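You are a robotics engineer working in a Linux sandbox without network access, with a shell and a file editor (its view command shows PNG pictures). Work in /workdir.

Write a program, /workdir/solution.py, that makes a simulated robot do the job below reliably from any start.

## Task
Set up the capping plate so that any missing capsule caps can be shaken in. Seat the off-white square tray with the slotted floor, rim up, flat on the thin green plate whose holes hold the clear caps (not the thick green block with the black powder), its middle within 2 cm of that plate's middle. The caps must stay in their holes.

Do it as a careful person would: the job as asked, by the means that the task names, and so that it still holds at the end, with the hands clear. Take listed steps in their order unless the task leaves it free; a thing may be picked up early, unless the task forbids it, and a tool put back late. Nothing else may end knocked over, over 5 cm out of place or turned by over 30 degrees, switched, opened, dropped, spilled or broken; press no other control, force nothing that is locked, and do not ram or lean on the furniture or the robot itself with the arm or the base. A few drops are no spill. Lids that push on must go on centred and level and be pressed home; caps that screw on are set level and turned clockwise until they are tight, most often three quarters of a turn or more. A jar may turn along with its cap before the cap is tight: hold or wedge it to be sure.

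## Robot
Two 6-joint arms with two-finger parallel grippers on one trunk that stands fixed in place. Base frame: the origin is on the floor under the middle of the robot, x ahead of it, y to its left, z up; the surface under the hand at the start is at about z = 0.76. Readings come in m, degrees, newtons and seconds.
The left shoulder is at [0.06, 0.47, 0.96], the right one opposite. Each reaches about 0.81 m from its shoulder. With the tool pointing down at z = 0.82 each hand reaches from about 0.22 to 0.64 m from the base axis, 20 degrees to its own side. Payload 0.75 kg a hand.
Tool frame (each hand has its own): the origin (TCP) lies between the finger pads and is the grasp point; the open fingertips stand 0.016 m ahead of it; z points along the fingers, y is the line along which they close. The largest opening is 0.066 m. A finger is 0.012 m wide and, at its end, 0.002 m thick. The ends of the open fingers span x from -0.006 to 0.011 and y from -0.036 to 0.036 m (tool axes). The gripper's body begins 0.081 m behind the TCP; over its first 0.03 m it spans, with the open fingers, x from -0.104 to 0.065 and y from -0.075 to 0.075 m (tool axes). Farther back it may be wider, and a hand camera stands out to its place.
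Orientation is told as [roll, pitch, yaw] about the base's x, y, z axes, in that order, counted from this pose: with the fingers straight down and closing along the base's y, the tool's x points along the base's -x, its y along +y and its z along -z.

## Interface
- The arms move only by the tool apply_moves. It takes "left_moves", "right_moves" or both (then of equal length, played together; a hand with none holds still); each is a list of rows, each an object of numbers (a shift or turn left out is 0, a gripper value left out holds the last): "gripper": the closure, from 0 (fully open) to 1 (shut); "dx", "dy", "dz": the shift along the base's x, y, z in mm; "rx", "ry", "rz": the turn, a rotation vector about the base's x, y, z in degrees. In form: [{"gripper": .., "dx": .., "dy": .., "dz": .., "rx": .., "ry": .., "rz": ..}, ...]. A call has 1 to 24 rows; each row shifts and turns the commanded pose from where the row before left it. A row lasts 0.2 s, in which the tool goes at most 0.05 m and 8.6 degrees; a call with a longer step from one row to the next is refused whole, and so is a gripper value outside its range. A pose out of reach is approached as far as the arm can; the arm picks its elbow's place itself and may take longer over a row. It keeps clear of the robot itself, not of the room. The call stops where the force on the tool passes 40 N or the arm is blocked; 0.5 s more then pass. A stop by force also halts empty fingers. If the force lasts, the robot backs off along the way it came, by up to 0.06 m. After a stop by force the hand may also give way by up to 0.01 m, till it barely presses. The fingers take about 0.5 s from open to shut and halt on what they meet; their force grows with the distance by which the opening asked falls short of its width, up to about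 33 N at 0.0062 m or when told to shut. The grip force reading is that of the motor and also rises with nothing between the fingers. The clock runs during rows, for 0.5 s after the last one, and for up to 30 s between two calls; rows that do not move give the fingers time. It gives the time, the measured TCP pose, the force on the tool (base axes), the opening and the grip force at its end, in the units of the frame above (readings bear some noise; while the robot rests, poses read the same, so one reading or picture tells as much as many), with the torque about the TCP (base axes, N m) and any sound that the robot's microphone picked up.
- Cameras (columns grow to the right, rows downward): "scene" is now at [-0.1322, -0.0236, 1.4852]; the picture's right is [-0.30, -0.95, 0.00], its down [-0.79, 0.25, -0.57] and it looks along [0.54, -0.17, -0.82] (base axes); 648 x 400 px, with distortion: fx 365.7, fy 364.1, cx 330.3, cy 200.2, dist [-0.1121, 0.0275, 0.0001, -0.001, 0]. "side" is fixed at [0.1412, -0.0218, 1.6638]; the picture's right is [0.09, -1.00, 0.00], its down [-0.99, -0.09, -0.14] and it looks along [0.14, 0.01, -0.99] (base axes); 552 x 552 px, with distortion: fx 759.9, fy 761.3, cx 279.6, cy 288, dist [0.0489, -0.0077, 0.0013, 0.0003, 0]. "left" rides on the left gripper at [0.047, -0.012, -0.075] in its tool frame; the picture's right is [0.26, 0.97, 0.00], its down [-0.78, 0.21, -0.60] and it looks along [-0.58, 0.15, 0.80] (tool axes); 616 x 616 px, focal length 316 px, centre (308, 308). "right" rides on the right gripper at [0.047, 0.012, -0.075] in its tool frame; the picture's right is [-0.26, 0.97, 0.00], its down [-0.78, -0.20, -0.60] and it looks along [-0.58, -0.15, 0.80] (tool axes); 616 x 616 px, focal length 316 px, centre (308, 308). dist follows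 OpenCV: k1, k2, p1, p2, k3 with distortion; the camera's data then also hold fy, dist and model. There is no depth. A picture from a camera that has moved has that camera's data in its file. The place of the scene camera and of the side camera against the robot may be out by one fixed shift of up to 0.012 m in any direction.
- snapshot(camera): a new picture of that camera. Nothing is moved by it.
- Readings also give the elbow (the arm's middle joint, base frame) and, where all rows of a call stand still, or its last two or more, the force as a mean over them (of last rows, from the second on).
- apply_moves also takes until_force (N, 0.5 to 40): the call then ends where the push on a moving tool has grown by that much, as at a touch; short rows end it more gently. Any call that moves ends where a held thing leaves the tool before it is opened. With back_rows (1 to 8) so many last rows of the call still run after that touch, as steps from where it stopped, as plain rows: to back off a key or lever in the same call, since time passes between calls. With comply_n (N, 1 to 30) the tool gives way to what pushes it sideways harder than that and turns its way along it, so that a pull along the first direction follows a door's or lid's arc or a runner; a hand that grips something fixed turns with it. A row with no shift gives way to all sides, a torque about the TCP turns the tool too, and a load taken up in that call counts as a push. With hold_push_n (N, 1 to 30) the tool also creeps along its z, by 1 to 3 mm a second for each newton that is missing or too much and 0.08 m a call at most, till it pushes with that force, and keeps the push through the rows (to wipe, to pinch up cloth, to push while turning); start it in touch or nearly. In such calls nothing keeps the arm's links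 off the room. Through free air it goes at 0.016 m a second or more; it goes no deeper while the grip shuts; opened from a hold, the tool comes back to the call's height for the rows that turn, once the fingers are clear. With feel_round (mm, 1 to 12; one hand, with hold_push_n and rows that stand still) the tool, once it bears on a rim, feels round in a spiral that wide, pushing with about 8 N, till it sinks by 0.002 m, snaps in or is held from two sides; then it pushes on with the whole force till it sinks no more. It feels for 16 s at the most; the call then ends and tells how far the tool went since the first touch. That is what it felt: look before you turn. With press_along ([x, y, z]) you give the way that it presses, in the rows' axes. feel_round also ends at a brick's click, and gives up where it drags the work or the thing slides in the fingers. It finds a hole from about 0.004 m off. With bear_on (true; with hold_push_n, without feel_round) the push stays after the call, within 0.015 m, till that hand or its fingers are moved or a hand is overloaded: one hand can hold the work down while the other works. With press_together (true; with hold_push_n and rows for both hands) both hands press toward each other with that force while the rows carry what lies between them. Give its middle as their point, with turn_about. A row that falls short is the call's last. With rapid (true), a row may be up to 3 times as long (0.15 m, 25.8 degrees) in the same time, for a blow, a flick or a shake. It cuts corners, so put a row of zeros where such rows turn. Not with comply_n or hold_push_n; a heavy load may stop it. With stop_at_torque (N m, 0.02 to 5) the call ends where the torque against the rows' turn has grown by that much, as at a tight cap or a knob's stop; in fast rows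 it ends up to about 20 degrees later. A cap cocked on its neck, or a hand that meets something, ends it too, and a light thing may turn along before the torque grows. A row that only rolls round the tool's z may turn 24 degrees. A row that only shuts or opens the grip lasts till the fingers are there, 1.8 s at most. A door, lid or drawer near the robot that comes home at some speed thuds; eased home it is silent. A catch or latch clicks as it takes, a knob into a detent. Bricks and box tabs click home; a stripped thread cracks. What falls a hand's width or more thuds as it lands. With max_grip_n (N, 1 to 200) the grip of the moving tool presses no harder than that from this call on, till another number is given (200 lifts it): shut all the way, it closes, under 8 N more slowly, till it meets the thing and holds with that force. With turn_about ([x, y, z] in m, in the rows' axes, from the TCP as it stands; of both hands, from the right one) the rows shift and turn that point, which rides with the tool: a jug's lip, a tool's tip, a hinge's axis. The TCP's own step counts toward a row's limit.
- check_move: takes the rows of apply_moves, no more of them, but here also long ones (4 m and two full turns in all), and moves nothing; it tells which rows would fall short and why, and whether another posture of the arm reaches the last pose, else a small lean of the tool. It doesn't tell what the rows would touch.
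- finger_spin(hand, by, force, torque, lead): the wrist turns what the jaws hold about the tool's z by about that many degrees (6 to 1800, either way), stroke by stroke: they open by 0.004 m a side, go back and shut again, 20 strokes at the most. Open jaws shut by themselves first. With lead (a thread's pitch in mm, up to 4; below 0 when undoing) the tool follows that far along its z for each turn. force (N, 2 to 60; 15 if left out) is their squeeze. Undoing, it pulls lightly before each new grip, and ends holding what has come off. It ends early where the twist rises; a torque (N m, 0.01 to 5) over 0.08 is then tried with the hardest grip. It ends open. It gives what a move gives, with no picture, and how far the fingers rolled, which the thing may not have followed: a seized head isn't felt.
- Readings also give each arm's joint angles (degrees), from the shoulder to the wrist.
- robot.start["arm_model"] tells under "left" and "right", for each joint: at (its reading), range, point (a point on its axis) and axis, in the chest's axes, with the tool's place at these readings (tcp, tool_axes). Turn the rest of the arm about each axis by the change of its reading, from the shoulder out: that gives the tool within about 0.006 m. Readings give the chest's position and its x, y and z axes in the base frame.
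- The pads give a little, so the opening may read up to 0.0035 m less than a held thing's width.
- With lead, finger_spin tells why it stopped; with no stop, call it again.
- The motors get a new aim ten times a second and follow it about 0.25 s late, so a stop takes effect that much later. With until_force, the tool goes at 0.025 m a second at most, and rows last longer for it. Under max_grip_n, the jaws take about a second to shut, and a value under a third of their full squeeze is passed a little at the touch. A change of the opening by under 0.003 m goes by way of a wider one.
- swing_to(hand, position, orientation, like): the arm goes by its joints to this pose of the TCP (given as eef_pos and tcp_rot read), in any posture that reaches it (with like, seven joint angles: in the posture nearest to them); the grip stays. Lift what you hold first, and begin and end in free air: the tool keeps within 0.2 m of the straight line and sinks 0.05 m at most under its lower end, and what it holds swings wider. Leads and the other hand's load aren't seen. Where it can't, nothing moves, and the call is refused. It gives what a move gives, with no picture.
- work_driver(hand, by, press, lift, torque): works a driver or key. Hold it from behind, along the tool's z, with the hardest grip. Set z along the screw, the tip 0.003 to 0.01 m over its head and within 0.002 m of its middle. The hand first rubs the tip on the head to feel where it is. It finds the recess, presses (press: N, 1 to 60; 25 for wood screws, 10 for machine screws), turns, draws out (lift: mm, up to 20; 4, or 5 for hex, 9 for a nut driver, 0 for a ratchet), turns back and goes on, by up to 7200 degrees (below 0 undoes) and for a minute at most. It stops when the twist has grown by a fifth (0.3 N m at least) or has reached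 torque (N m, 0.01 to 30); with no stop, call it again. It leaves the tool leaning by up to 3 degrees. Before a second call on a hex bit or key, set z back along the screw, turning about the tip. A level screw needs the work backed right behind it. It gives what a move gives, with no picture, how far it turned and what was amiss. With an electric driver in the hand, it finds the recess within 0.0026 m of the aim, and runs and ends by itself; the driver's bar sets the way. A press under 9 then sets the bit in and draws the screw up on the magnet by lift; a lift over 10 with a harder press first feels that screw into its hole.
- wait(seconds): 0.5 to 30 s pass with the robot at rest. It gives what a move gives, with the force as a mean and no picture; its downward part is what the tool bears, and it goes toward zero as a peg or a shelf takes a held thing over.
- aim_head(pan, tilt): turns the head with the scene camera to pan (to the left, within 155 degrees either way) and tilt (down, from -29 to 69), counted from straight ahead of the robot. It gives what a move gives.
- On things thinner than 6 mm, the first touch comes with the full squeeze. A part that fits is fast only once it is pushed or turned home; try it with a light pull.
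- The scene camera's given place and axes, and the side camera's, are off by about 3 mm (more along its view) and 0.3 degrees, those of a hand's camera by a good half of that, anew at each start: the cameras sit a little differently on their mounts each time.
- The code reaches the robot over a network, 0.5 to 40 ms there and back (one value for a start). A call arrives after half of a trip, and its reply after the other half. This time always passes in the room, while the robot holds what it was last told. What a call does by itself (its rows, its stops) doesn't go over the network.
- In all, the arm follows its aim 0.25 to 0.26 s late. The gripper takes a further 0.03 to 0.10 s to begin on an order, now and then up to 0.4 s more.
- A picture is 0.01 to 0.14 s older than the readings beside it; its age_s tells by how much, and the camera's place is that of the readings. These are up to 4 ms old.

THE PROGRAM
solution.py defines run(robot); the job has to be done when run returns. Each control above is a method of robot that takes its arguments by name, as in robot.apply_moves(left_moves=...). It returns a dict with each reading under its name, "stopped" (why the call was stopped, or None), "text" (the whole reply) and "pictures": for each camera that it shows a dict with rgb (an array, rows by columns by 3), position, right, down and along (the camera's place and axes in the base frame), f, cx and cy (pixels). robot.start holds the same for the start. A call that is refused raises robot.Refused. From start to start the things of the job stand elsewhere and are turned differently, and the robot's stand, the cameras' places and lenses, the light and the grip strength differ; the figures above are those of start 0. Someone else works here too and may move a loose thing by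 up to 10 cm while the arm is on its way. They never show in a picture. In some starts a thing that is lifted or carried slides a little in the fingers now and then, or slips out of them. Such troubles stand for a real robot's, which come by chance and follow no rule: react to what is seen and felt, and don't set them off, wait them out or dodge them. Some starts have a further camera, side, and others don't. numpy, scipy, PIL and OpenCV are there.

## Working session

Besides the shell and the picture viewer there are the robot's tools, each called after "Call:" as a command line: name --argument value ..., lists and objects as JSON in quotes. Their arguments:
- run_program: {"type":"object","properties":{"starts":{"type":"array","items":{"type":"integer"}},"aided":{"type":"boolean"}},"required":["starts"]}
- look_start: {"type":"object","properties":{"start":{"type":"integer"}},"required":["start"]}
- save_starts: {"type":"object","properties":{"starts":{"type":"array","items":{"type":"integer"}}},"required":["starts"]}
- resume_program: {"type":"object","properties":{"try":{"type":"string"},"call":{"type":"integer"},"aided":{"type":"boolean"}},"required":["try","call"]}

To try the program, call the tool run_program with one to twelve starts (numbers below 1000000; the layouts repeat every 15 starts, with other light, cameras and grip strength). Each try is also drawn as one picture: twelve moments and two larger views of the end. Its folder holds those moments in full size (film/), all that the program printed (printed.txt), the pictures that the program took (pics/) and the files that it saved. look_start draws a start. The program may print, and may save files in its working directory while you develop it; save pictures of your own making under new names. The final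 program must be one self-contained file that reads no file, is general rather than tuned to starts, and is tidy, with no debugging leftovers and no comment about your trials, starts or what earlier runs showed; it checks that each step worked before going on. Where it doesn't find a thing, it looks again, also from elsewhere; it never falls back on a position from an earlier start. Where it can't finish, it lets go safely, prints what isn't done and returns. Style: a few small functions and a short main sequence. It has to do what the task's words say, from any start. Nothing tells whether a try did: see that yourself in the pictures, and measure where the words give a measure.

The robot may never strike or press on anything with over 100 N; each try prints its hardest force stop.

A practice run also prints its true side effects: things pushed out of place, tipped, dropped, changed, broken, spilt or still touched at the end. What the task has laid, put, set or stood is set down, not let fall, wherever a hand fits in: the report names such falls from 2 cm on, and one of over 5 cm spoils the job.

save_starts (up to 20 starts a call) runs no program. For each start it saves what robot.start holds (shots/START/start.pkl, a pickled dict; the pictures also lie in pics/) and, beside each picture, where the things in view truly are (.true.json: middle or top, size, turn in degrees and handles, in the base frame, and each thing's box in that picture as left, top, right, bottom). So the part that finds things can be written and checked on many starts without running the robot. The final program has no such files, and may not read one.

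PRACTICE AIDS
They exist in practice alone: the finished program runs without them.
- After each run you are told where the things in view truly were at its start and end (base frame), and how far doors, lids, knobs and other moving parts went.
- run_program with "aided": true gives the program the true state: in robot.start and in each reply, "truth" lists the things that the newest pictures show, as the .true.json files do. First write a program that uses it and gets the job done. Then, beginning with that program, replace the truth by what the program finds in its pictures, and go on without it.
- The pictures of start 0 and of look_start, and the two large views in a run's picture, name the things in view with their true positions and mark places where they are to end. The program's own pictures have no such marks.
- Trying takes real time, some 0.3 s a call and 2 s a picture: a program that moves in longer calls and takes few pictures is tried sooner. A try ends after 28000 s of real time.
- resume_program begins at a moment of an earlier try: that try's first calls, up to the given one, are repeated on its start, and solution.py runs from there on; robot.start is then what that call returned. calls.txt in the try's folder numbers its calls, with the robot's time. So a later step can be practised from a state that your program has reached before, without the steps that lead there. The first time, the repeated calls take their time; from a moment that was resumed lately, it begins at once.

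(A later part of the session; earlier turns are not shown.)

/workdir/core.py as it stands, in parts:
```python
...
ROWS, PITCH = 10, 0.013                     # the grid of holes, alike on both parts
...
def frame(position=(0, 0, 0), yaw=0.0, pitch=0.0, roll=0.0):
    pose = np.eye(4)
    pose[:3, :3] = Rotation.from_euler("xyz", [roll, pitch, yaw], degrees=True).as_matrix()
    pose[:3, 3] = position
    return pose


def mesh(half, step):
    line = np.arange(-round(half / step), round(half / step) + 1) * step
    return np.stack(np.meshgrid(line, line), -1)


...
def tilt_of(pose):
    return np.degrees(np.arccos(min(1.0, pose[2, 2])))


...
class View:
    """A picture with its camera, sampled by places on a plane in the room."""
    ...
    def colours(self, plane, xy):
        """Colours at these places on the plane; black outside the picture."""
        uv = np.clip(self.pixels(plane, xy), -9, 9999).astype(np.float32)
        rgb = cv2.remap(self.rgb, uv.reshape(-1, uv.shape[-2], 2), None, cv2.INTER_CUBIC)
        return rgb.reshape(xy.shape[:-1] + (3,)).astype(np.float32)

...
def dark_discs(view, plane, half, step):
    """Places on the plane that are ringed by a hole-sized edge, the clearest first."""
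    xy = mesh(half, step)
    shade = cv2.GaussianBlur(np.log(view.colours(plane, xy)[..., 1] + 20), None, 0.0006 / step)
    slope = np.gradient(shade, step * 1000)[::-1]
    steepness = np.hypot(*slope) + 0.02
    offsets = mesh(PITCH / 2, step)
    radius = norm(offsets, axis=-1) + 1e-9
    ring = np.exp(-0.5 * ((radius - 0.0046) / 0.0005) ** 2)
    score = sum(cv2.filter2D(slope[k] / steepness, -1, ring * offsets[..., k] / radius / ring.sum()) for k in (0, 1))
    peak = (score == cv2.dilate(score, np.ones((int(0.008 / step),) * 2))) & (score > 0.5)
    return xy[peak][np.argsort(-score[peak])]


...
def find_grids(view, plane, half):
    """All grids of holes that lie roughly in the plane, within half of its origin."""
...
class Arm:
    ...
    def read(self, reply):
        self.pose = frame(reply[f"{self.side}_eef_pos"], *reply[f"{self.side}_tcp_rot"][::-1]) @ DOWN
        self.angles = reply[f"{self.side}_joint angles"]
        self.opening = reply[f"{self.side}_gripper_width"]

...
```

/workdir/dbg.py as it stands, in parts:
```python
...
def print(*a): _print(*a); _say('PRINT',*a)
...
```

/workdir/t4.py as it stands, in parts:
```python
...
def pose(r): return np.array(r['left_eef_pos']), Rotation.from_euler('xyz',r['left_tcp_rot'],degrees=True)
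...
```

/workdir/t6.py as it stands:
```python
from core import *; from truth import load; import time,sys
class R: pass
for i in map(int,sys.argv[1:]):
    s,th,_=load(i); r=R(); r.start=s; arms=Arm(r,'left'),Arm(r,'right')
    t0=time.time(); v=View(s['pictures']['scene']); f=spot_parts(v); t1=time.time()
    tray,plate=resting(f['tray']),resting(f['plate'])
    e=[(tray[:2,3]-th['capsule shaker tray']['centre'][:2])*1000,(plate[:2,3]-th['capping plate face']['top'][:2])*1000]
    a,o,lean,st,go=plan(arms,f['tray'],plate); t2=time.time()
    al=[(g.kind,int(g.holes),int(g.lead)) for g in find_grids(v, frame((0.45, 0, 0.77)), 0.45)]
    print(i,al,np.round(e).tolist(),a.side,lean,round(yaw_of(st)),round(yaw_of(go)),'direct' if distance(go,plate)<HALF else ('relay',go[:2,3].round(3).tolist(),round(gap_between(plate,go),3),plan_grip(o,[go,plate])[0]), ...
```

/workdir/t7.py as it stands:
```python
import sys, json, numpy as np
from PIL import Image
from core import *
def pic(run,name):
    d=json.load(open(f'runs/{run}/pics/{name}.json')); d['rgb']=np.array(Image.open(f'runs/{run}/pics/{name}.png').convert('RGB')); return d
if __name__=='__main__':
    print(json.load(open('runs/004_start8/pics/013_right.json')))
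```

View /workdir/view/t12.png

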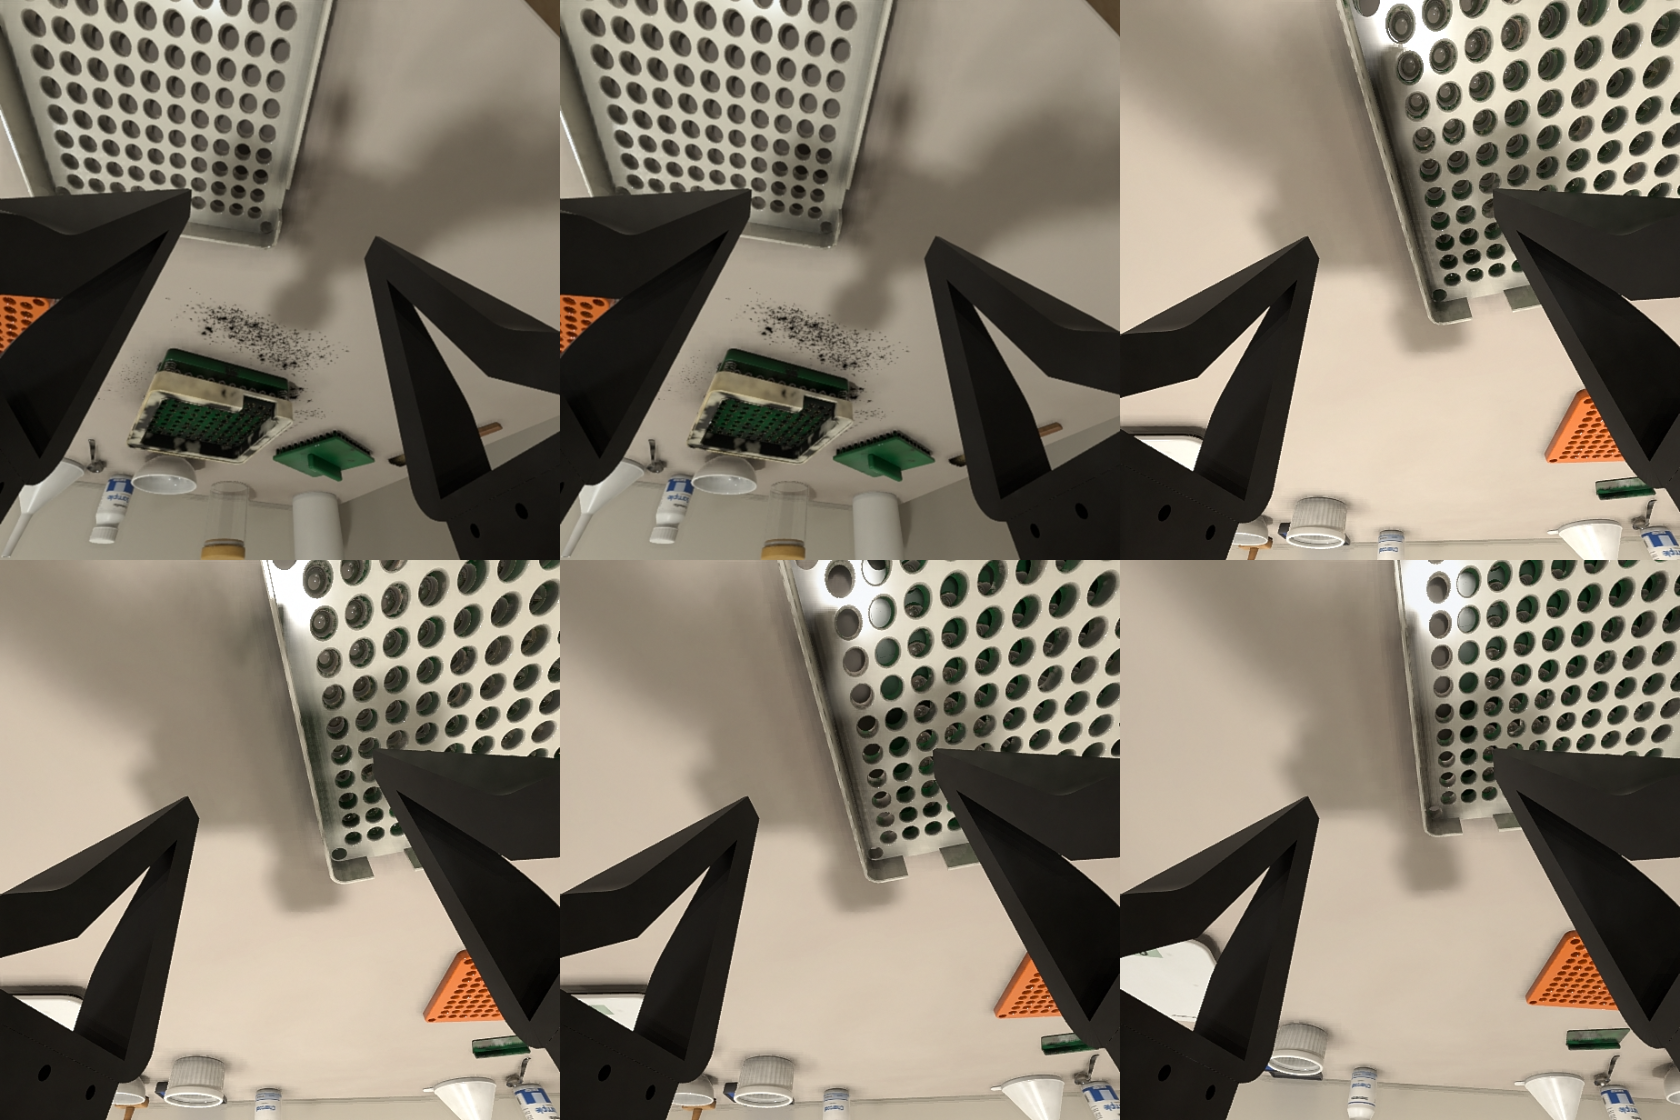

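```bash
cd /workdir; sed -n 8,16p runs/008_start4/log.txt | cut -c1-220; sed -n 88,96p runs/008_start0/log.txt | cut -c1-220; cat > t13.py <<'E'
from t7 import *
np.set_printoptions(precision=1,suppress=True)
def show(run,name,guess):
    v=View(pic(run,name))
    gs=find_grids(v,guess,0.18)
    print(run,name,[(g.kind,g.holes,g.lead,g.pose[:3,3]*1000,round(tilt_of(g.pose),1)) for g in gs])
    d=dark_discs(v,guess,0.12,PITCH/16)
    im=v.colours(guess,mesh(0.12,0.0004)).clip(0,255).astype(np.uint8).copy()
    for x,y in d: cv2.circle(im,(int(x/0.0004+300),int(y/0.0004+300)),3,(255,0,0),-1)
    return im
ims=[show('008_start4','021_left',frame((0.352,0.266,0.77),0)),
show('008_start0','123_right',frame((0.324,-0.17,0.77),0)),
show('008_start0','123_right',frame((0.324,-0.17,0.782),0)),
show('008_start0','188_right',frame((0.322,-0.163,0.77),0)),
show('008_start0','222_right',frame((0.322,-0.189,0.77),0)),
show('008_start0','229_right',frame((0.322,-0.189,0.77),0))]
Image.fromarray(np.vstack([np.hstack(ims[:3]),np.hstack(ims[3:])])).save('view/t13.png')
E
python3 t13.py
```

```text
[10 12.9] tray [348.2 266.6 768.2] y19.5 t3.6 | T [0.352, 0.266, 0.774] t0 rel [  2. 305. -12.] y5 P[0.35, -0.039] c0
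PRINT Looking again: the tray has been moved
[12 16.4]     step left [355.4 253.9 882.8] err [-1.5  2.8 -4.5] [ 0.4  0.3 -0.4] w0.028 r0.393 j51
[13 18.5]     step left [ 329.4  320.1 1000.8] err [-0.6  0.1  0.8] [-0.1  0.7  0.2] w0.028 r0.391 j49
[15 19.5] survey ('[359.1 263.5 775.9] y-163.7 t0.3', '[361.1 -41.7 772. ] y-168.3 t0.0') | T [0.352, 0.266, 0.774] t0 rel [  2. 305. -12.] y5 P[0.35, -0.039] c0
[17 23.4]     step left [345.5 336.  880.9] err [ 3.4 -1.6  3.9] [ 0.  -0.1 -0.5] w0.066 r0.333 j41
[18 23.4] tray None | T [0.352, 0.266, 0.774] t0 rel [  2. 305. -12.] y5 P[0.35, -0.039] c0
[19 23.4] tray None | T [0.352, 0.266, 0.774] t0 rel [  2. 305. -12.] y5 P[0.35, -0.039] c0
PRINT Looking again: the left hand can't see the tray
[93 130.0]     step left [ 338.5  320.  1021.2] err [ 8.5  0.  21.2] [ 2.7 -1.6  0. ] w0.0661 r0.391 j51
[95 131.1] survey ('[ 322.2 -167.6  787.6] y-169.4 t0.4', '[ 325.3 -168.5  772. ] y-169.4 t0.0') | T [0.324, -0.17, 0.786] t0 rel [ 1. -1.  0.] y0 P[0.323, -0.169] c9
[97 135.4]     step right [ 344.2 -245.4  874.4] err [-3.1  0.2 -2.6] [-0.7  0.9  0.5] w0.0661 r0.383 j27
[98 135.4] tray [ 330.3 -162.8  782.3] y4.1 t2.0 | T [0.324, -0.17, 0.786] t0 rel [ 1. -1.  0.] y0 P[0.323, -0.169] c9
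[99 137.2]     step right [ 339.4 -237.   843.6] err [4.2 2.7 1.9] [-0.2 -0.5  0.6] w0.0661 r0.362 j34
[100 138.3]     step right [ 335.5 -241.2  841.3] err [ 0.3 -1.5 -0.4] [ 0.1  0.  -0.5] w0.0661 r0.362 j34
[101 138.3] tray None | T [0.324, -0.17, 0.786] t0 rel [ 1. -1.  0.] y0 P[0.323, -0.169] c9
[102 138.3] tray None | T [0.324, -0.17, 0.786] t0 rel [ 1. -1.  0.] y0 P[0.323, -0.169] c9
PRINT Looking again: the right hand can't see the tray
008_start4 021_left [('tray', np.int64(74), np.int64(8), array([349.1, 262.8, 770. ]), np.float64(3.4))]
008_start0 123_right [('tray', np.int64(61), np.int64(4), array([ 331.4, -178.6,  782.2]), np.float64(1.6))]
008_start0 123_right [('tray', np.int64(60), np.int64(4), array([ 331.6, -178.6,  782. ]), np.float64(1.9))]
008_start0 188_right [('tray', np.int64(48), np.int64(5), array([ 330. , -158.9,  782.4]), np.float64(2.1))]
008_start0 222_right [('tray', np.int64(62), np.int64(5), array([ 329.9, -198.5,  785. ]), np.float64(2.4))]
008_start0 229_right [('tray', np.int64(66), np.int64(2), array([ 330.1, -195.1,  784.5]), np.float64(2.3))]
```

View /workdir/view/t13.png

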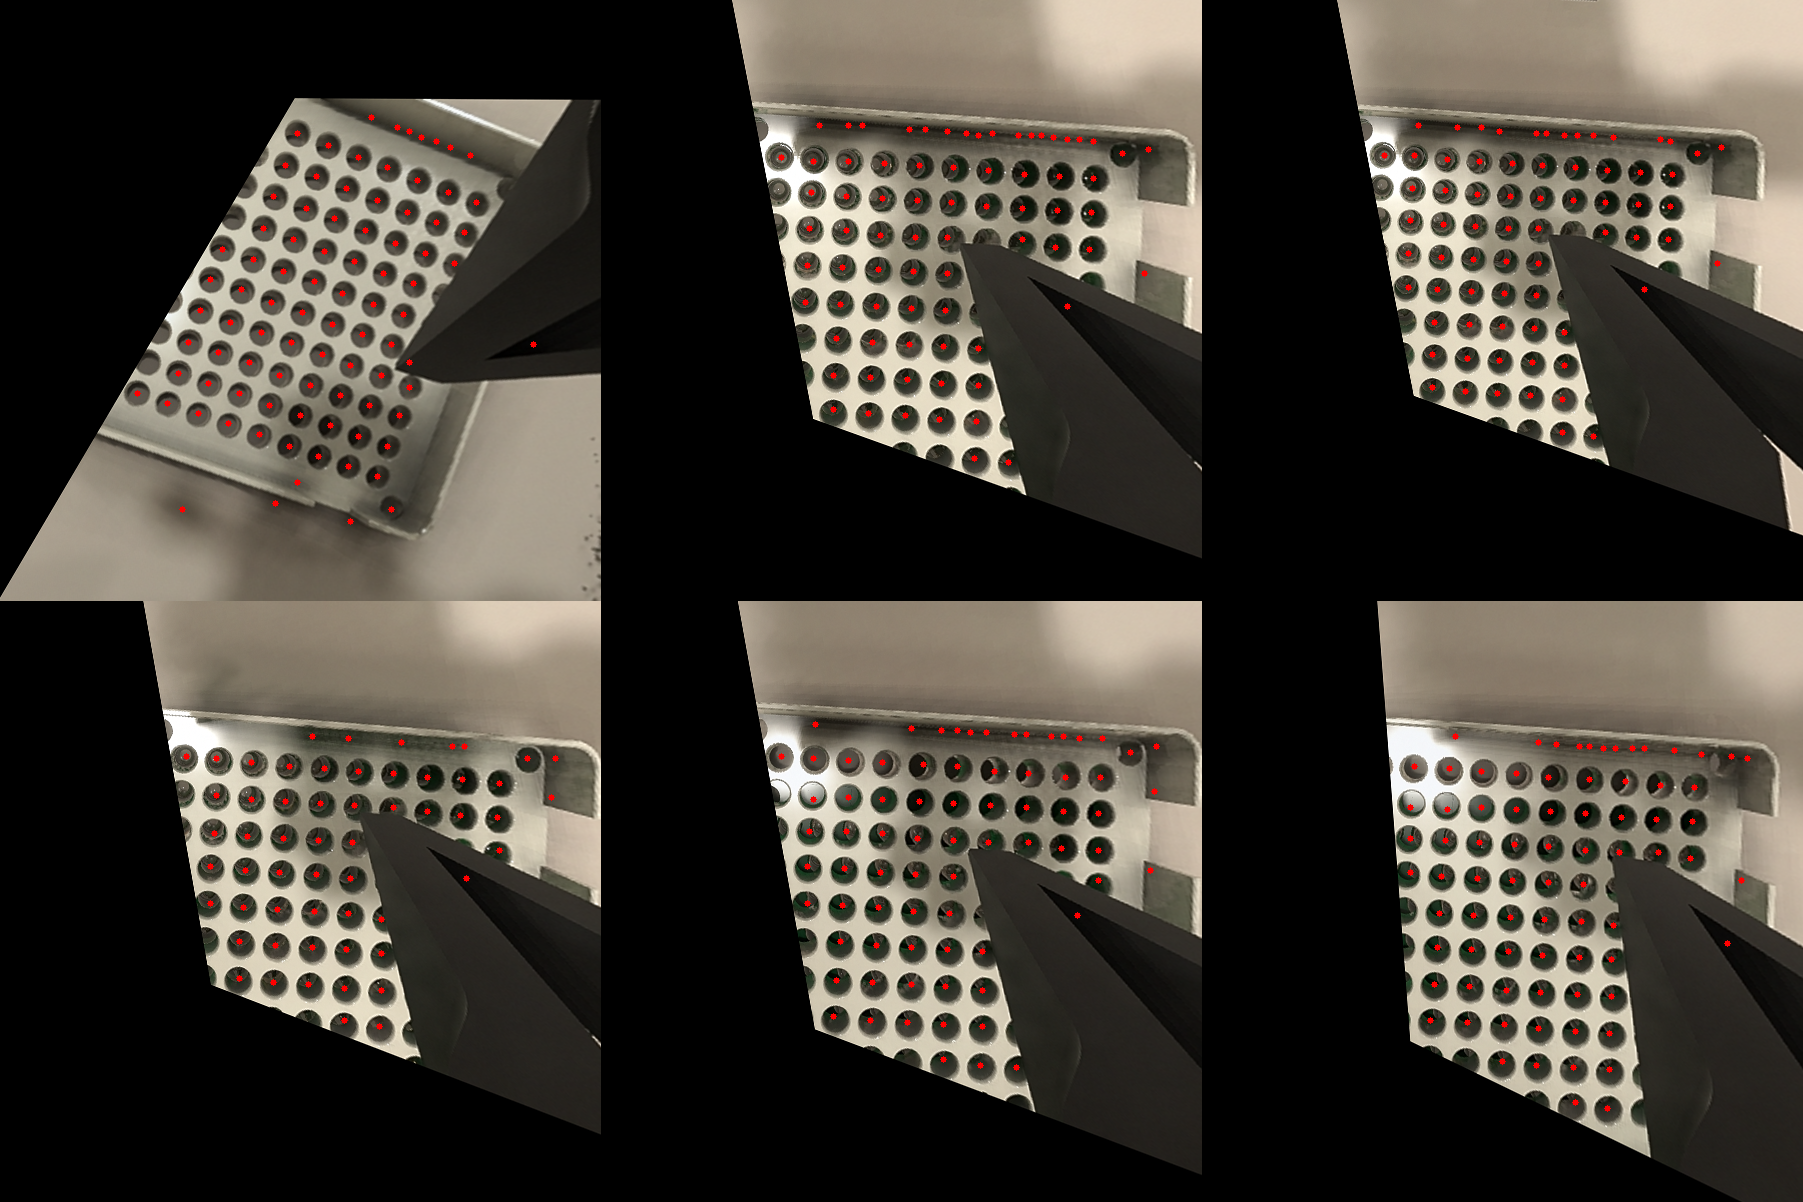

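```bash
cd /workdir; grep -n "STOP" runs/008_start4/log.txt | cut -c1-300; n=$(grep -n "STOP" runs/008_start4/log.txt | head -1 | cut -d: -f1); sed -n "$((n-32)),$((n+4))p" runs/008_start4/log.txt | cut -c1-190
```

```text
209:   STOP 215 stopped in row 1 (left hand): the force on the tool passed its limit at 40 N (the readings are from after the stop); the commanded pose is now the measured one
210:PRINT STOP 215 stopped in row 1 (left hand): the force on the tool passed its limit at 40 N (the readings are from 
[183 210.8]     step left [334.1  32.3 803.6] err [ 1.1 -1.9  2.2] [-0.7 -0.1 -0. ] w0.0023 r0.515 j69
[184 210.8] tray OFF [ 0.8 -1.6  6.5] y0.2 t2.3 | T [0.352, -0.046, 0.79] t2 rel [1. 1. 4.] y1 P[0.351, -0.047] c15
[185 212.4]     step left [332.9  34.3 804.8] err [-0.4  0.7 -4.4] [0.2 0.2 0.2] w0.0023 r0.521 j70
[186 212.4] tray OFF [0.1 0.6 5.1] y0.2 t0.4 | T [0.351, -0.044, 0.789] t1 rel [0. 0. 3.] y0 P[0.351, -0.044] c9
[187 213.8]     step left [335.5  32.  803.6] err [ 3.  -2.   3.4] [-0.5 -0.5 -0.3] w0.0022 r0.521 j70
[188 213.8] tray OFF [ 1.7 -1.8  5.6] y-0.8 t1.3 | T [0.352, -0.047, 0.789] t2 rel [-1. -1.  3.] y0 P[0.353, -0.046] c12
[189 215.3]     step left [331.5  34.9 809.3] err [-1.1  1.5  0.3] [0.5 0.4 0.1] w0.0021 r0.523 j72
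[190 215.3] tray OFF [-0.3  1.7  7. ] y0.8 t1.6 | T [0.351, -0.043, 0.791] t2 rel [-2.  1.  5.] y1 P[0.353, -0.044] c9
[191 216.9]     step left [331.4  33.4 806.3] err [-0.3 -1.1  4. ] [-0.4 -0.1  0.3] w0.0021 r0.518 j71
[192 216.9] tray OFF [-0.6 -0.2  6. ] y0.5 t0.5 | T [0.35, -0.045, 0.79] t1 rel [-3. -1.  4.] y1 P[0.353, -0.044] c9
[193 218.2]     step left [333.2  33.  805. ] err [ 1.1 -1.2  3.9] [-0.2 -0.3 -0.1] w0.0021 r0.516 j71
[194 218.2] tray OFF [-0.1 -1.1  6. ] y-0.4 t1.1 | T [0.351, -0.046, 0.79] t1 rel [-2. -2.  4.] y0 P[0.353, -0.044] c10
[195 219.7]     step left [333.3  33.4 804.3] err [ 1.1 -0.7  3.6] [-0.1 -0.4 -0. ] w0.0025 r0.516 j72
[196 219.7] tray OFF [ 0.1 -0.9  6.1] y-0.5 t1.2 | T [0.351, -0.046, 0.79] t1 rel [-2. -2.  4.] y0 P[0.353, -0.044] c11
[197 221.1]     step left [333.2  33.6 803.9] err [ 1.2 -0.7  3.6] [-0.5 -0.3 -0.2] w0.0023 r0.516 j74
[198 221.1] tray OFF [ 0.3 -0.9  6. ] y-0.5 t1.1 | T [0.351, -0.046, 0.79] t1 rel [-2. -2.  4.] y0 P[0.353, -0.044] c11
[199 222.5]     step left [333.2  33.7 803.5] err [ 1.4 -0.8  3.7] [-0.3 -0.3 -0.1] w0.0028 r0.515 j75
[200 222.5] tray OFF [ 0.7 -1.1  6. ] y-0.5 t1.2 | T [0.351, -0.046, 0.79] t1 rel [-2. -1.  4.] y0 P[0.353, -0.045] c12
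[201 223.9]     step left [333.2  33.6 803.2] err [ 1.6 -1.3  3.8] [-0.5 -0.2  0. ] w0.0026 r0.514 j77
[202 223.9] tray OFF [ 1.1 -1.2  6. ] y-0.4 t1.3 | T [0.352, -0.046, 0.79] t1 rel [-1. -1.  4.] y0 P[0.353, -0.045] c13
[203 225.3]     step left [333.4  35.  802.1] err [2.1 0.1 2.9] [-0.  -0.1  0.2] w0.0025 r0.515 j78
[204 225.3] tray OFF [1.9 0.6 6.1] y0.2 t1.6 | T [0.353, -0.044, 0.79] t2 rel [0. 1. 4.] y1 P[0.353, -0.045] c17
[205 226.8]     step left [334.7  33.4 800.6] err [ 3.3 -1.3  2. ] [-0.1 -0.1  0.3] w0.0033 r0.518 j79
[206 226.8] tray OFF [ 3.6 -0.9  6.5] y-0.0 t3.1 | T [0.354, -0.046, 0.79] t3 rel [0. 0. 4.] y-1 P[0.354, -0.046] c20
[207 228.4]     step left [332.3  33.2 800.5] err [ 2.4  0.4 -6.3] [ 0.  -0.5  0.4] w0.0037 r0.528 j81
[208 228.4] tray OFF [ 2.7 -0.2  5.5] y0.9 t2.4 | T [0.354, -0.045, 0.789] t2 rel [0. 1. 3.] y0 P[0.354, -0.046] c13
[209 230.1]     step left [331.6  32.9 800.5] err [ 1.2 -0.8  2.4] [-0.4 -0.1  0.5] w0.0037 r0.533 j82
[210 230.1] tray OFF [ 2.5 -0.4  5.2] y0.8 t2.2 | T [0.353, -0.046, 0.789] t2 rel [-1.  0.  3.] y0 P[0.354, -0.046] c6
[211 231.6]     step left [330.9  32.7 800.7] err [ 1.  -1.   2.7] [-0.2 -0.2  0.3] w0.0042 r0.538 j82
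[212 231.6] tray OFF [ 2.3 -0.3  5. ] y0.7 t2.3 | T [0.353, -0.045, 0.789] t2 rel [-1.  1.  3.] y0 P[0.354, -0.046] c6
[213 233.2]     step left [330.3  32.7 800.8] err [ 1.  -0.7  2.3] [-0.4 -0.1  0.2] w0.0047 r0.543 j82
[214 233.2] tray OFF [ 2.2 -0.2  4.7] y0.9 t2.2 | T [0.353, -0.045, 0.789] t2 rel [-1.  1.  3.] y0 P[0.354, -0.046] c7
   STOP 215 stopped in row 1 (left hand): the force on the tool passed its limit at 40 N (the readings are from after the stop); the commanded pose is now the measured one
PRINT STOP 215 stopped in row 1 (left hand): the force on the tool passed its limit at 40 N (the readings are from 
PRINT Looking again: the left hand was stopped: stopped in row 1 (left hand): the force on the tool passed its limit at 40 N (the readings are from after the stop); the commanded pose is now
   TEXT 216 stops so far: 1, the hardest at 40 N
   TEXT 217 stops so far: 1, the hardest at 40 N
```

```bash
cd /workdir; cp core.py core_v2.py; cat > p1.py <<'E'
s=open('core.py').read()
def rep(a,b):
    global s
    assert s.count(a)==1,(s.count(a),a)
    s=s.replace(a,b)
rep('''    slope = np.gradient(shade, step * 1000)[::-1]
    steepness = np.hypot(*slope) + 0.02
''','''    slope = np.array(np.gradient(shade, step * 1000)[::-1])
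    gx, gy = slope / (np.hypot(*slope) + 0.02)
''')
rep('''    score = sum(cv2.filter2D(slope[k] / steepness, -1, ring * offsets[..., k] / radius / ring.sum()) for k in (0, 1))
    peak = (score == cv2.dilate(score, np.ones((int(0.008 / step),) * 2))) & (score > 0.5)
''','''    ring /= ring.sum()
    outward = sum(cv2.filter2D(g, -1, ring * offsets[..., k] / radius) for k, g in enumerate((gx, gy)))
    streak = np.hypot(cv2.filter2D(gx * gx - gy * gy, -1, ring), cv2.filter2D(2 * gx * gy, -1, ring))
    score = outward - np.maximum(streak - 0.4, 0)
    peak = (score == cv2.dilate(score, np.ones((int(0.008 / step),) * 2))) & (score > 0.5)
''')
rep('''"""Places on the plane that are ringed by a hole-sized edge, the clearest first."""''','''"""Places on the plane that are ringed by a hole-sized edge, the clearest first; dark streaks don't count."""''')
open('core.py','w').write(s)
E
python3 p1.py; python3 t13.py; python3 t6.py 0 1 2 3 4 5 6 7 8 9 10 11 12 13 14
```

```text
008_start4 021_left [('tray', np.int64(74), np.int64(8), array([349.1, 262.8, 770. ]), np.float64(3.4))]
008_start0 123_right [('tray', np.int64(54), np.int64(2), array([ 330.5, -165.5,  782.2]), np.float64(1.9))]
008_start0 123_right [('tray', np.int64(54), np.int64(2), array([ 330.7, -165.6,  782.3]), np.float64(2.0))]
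008_start0 188_right [('tray', np.int64(48), np.int64(5), array([ 330. , -158.9,  782.4]), np.float64(2.1))]
008_start0 222_right [('tray', np.int64(57), np.int64(3), array([ 329.1, -185.5,  785.4]), np.float64(2.3))]
008_start0 229_right [('tray', np.int64(63), np.int64(3), array([ 329.2, -182.2,  784.9]), np.float64(2.5))]
0 [('plate', 100, 34), ('tray', 100, 34), (None, 100, 26)] [[0.0, 3.0], [2.0, 1.0]] right 20 -100 11 direct 0.8 0.0
1 [('plate', 100, 42), ('tray', 100, 32), (None, 66, 6), ('plate', 42, 3)] [[6.0, 1.0], [7.0, -0.0]] left 0 32 -15 ('relay', [0.4, 0.06], np.float64(0.051), 0) 0.7 1.9
2 [('plate', 100, 39), ('tray', 100, 33), (None, 100, 26)] [[1.0, 8.0], [1.0, 6.0]] left 0 38 0 ('relay', [0.415, 0.06], np.float64(0.054), 10) 0.6 1.0
3 [('plate', 99, 36), ('tray', 100, 30), (None, 100, 29)] [[2.0, -1.0], [2.0, -3.0]] left 0 -9 66 direct 0.6 0.0
4 [('tray', 100, 33), ('plate', 99, 39), (None, 97, 26)] [[12.0, -0.0], [11.0, -2.0]] left 0 16 12 direct 0.7 0.0
5 [('tray', 100, 33), ('plate', 100, 42), (None, 96, 24)] [[7.0, -2.0], [7.0, -5.0]] left 0 -22 0 ('relay', [0.4, 0.075], np.float64(0.041), 10) 0.7 1.7
6 [('plate', 100, 42), ('tray', 100, 29), (None, 84, 20), (None, 56, 2)] [[6.0, 8.0], [7.0, 6.0]] right -10 6 22 direct 0.7 0.0
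7 [('tray', 100, 31), ('plate', 99, 39), (None, 100, 29)] [[5.0, 1.0], [5.0, -2.0]] left 0 18 30 ('relay', [0.325, 0.09], np.float64(0.051), 0) 0.8 1.1
8 [('tray', 100, 32), ('plate', 100, 42), (None, 93, 21)] [[3.0, 0.0], [3.0, -2.0]] right 0 -26 19 direct 0.8 0.0
9 [('plate', 100, 42), ('tray', 100, 33), (None, 76, 12), ('plate', 20, 3)] [[9.0, 0.0], [8.0, -3.0]] left 0 41 -30 ('relay', [0.415, 0.045], np.float64(0.053), 0) 0.7 2.0
10 [('tray', 100, 29), (None, 80, 14), ('plate', 100, 36), (None, 68, 3)] [[8.0, 8.0], [9.0, 6.0]] right 0 -39 -10 direct 0.7 0.0
11 [('tray', 100, 30), ('plate', 95, 33), (None, 53, 8), ('tray', 26, 0)] [[10.0, -11.0], [13.0, -15.0]] left 0 -3 -15 ('relay', [0.355, 0.09], np.float64(0.057), 0) 0.8 1.8
12 [('tray', 100, 31), ('plate', 100, 42), (None, 33, 5)] [[-3.0, 5.0], [-4.0, 4.0]] right -10 -6 45 direct 0.7 0.0
13 [('plate', 100, 41), ('tray', 100, 23), (None, 29, 1), (None, 37, 3)] [[7.0, -4.0], [5.0, -6.0]] left 0 -16 0 ('relay', [0.415, 0.0], np.float64(0.05), 0) 0.7 1.3
14 [('plate', 100, 39), ('tray', 100, 24), (None, 69, 16)] [[4.0, -8.0], [6.0, -12.0]] left 0 -8 0 ('relay', [0.37, 0.06], np.float64(0.049), 0) 0.9 1.6
```

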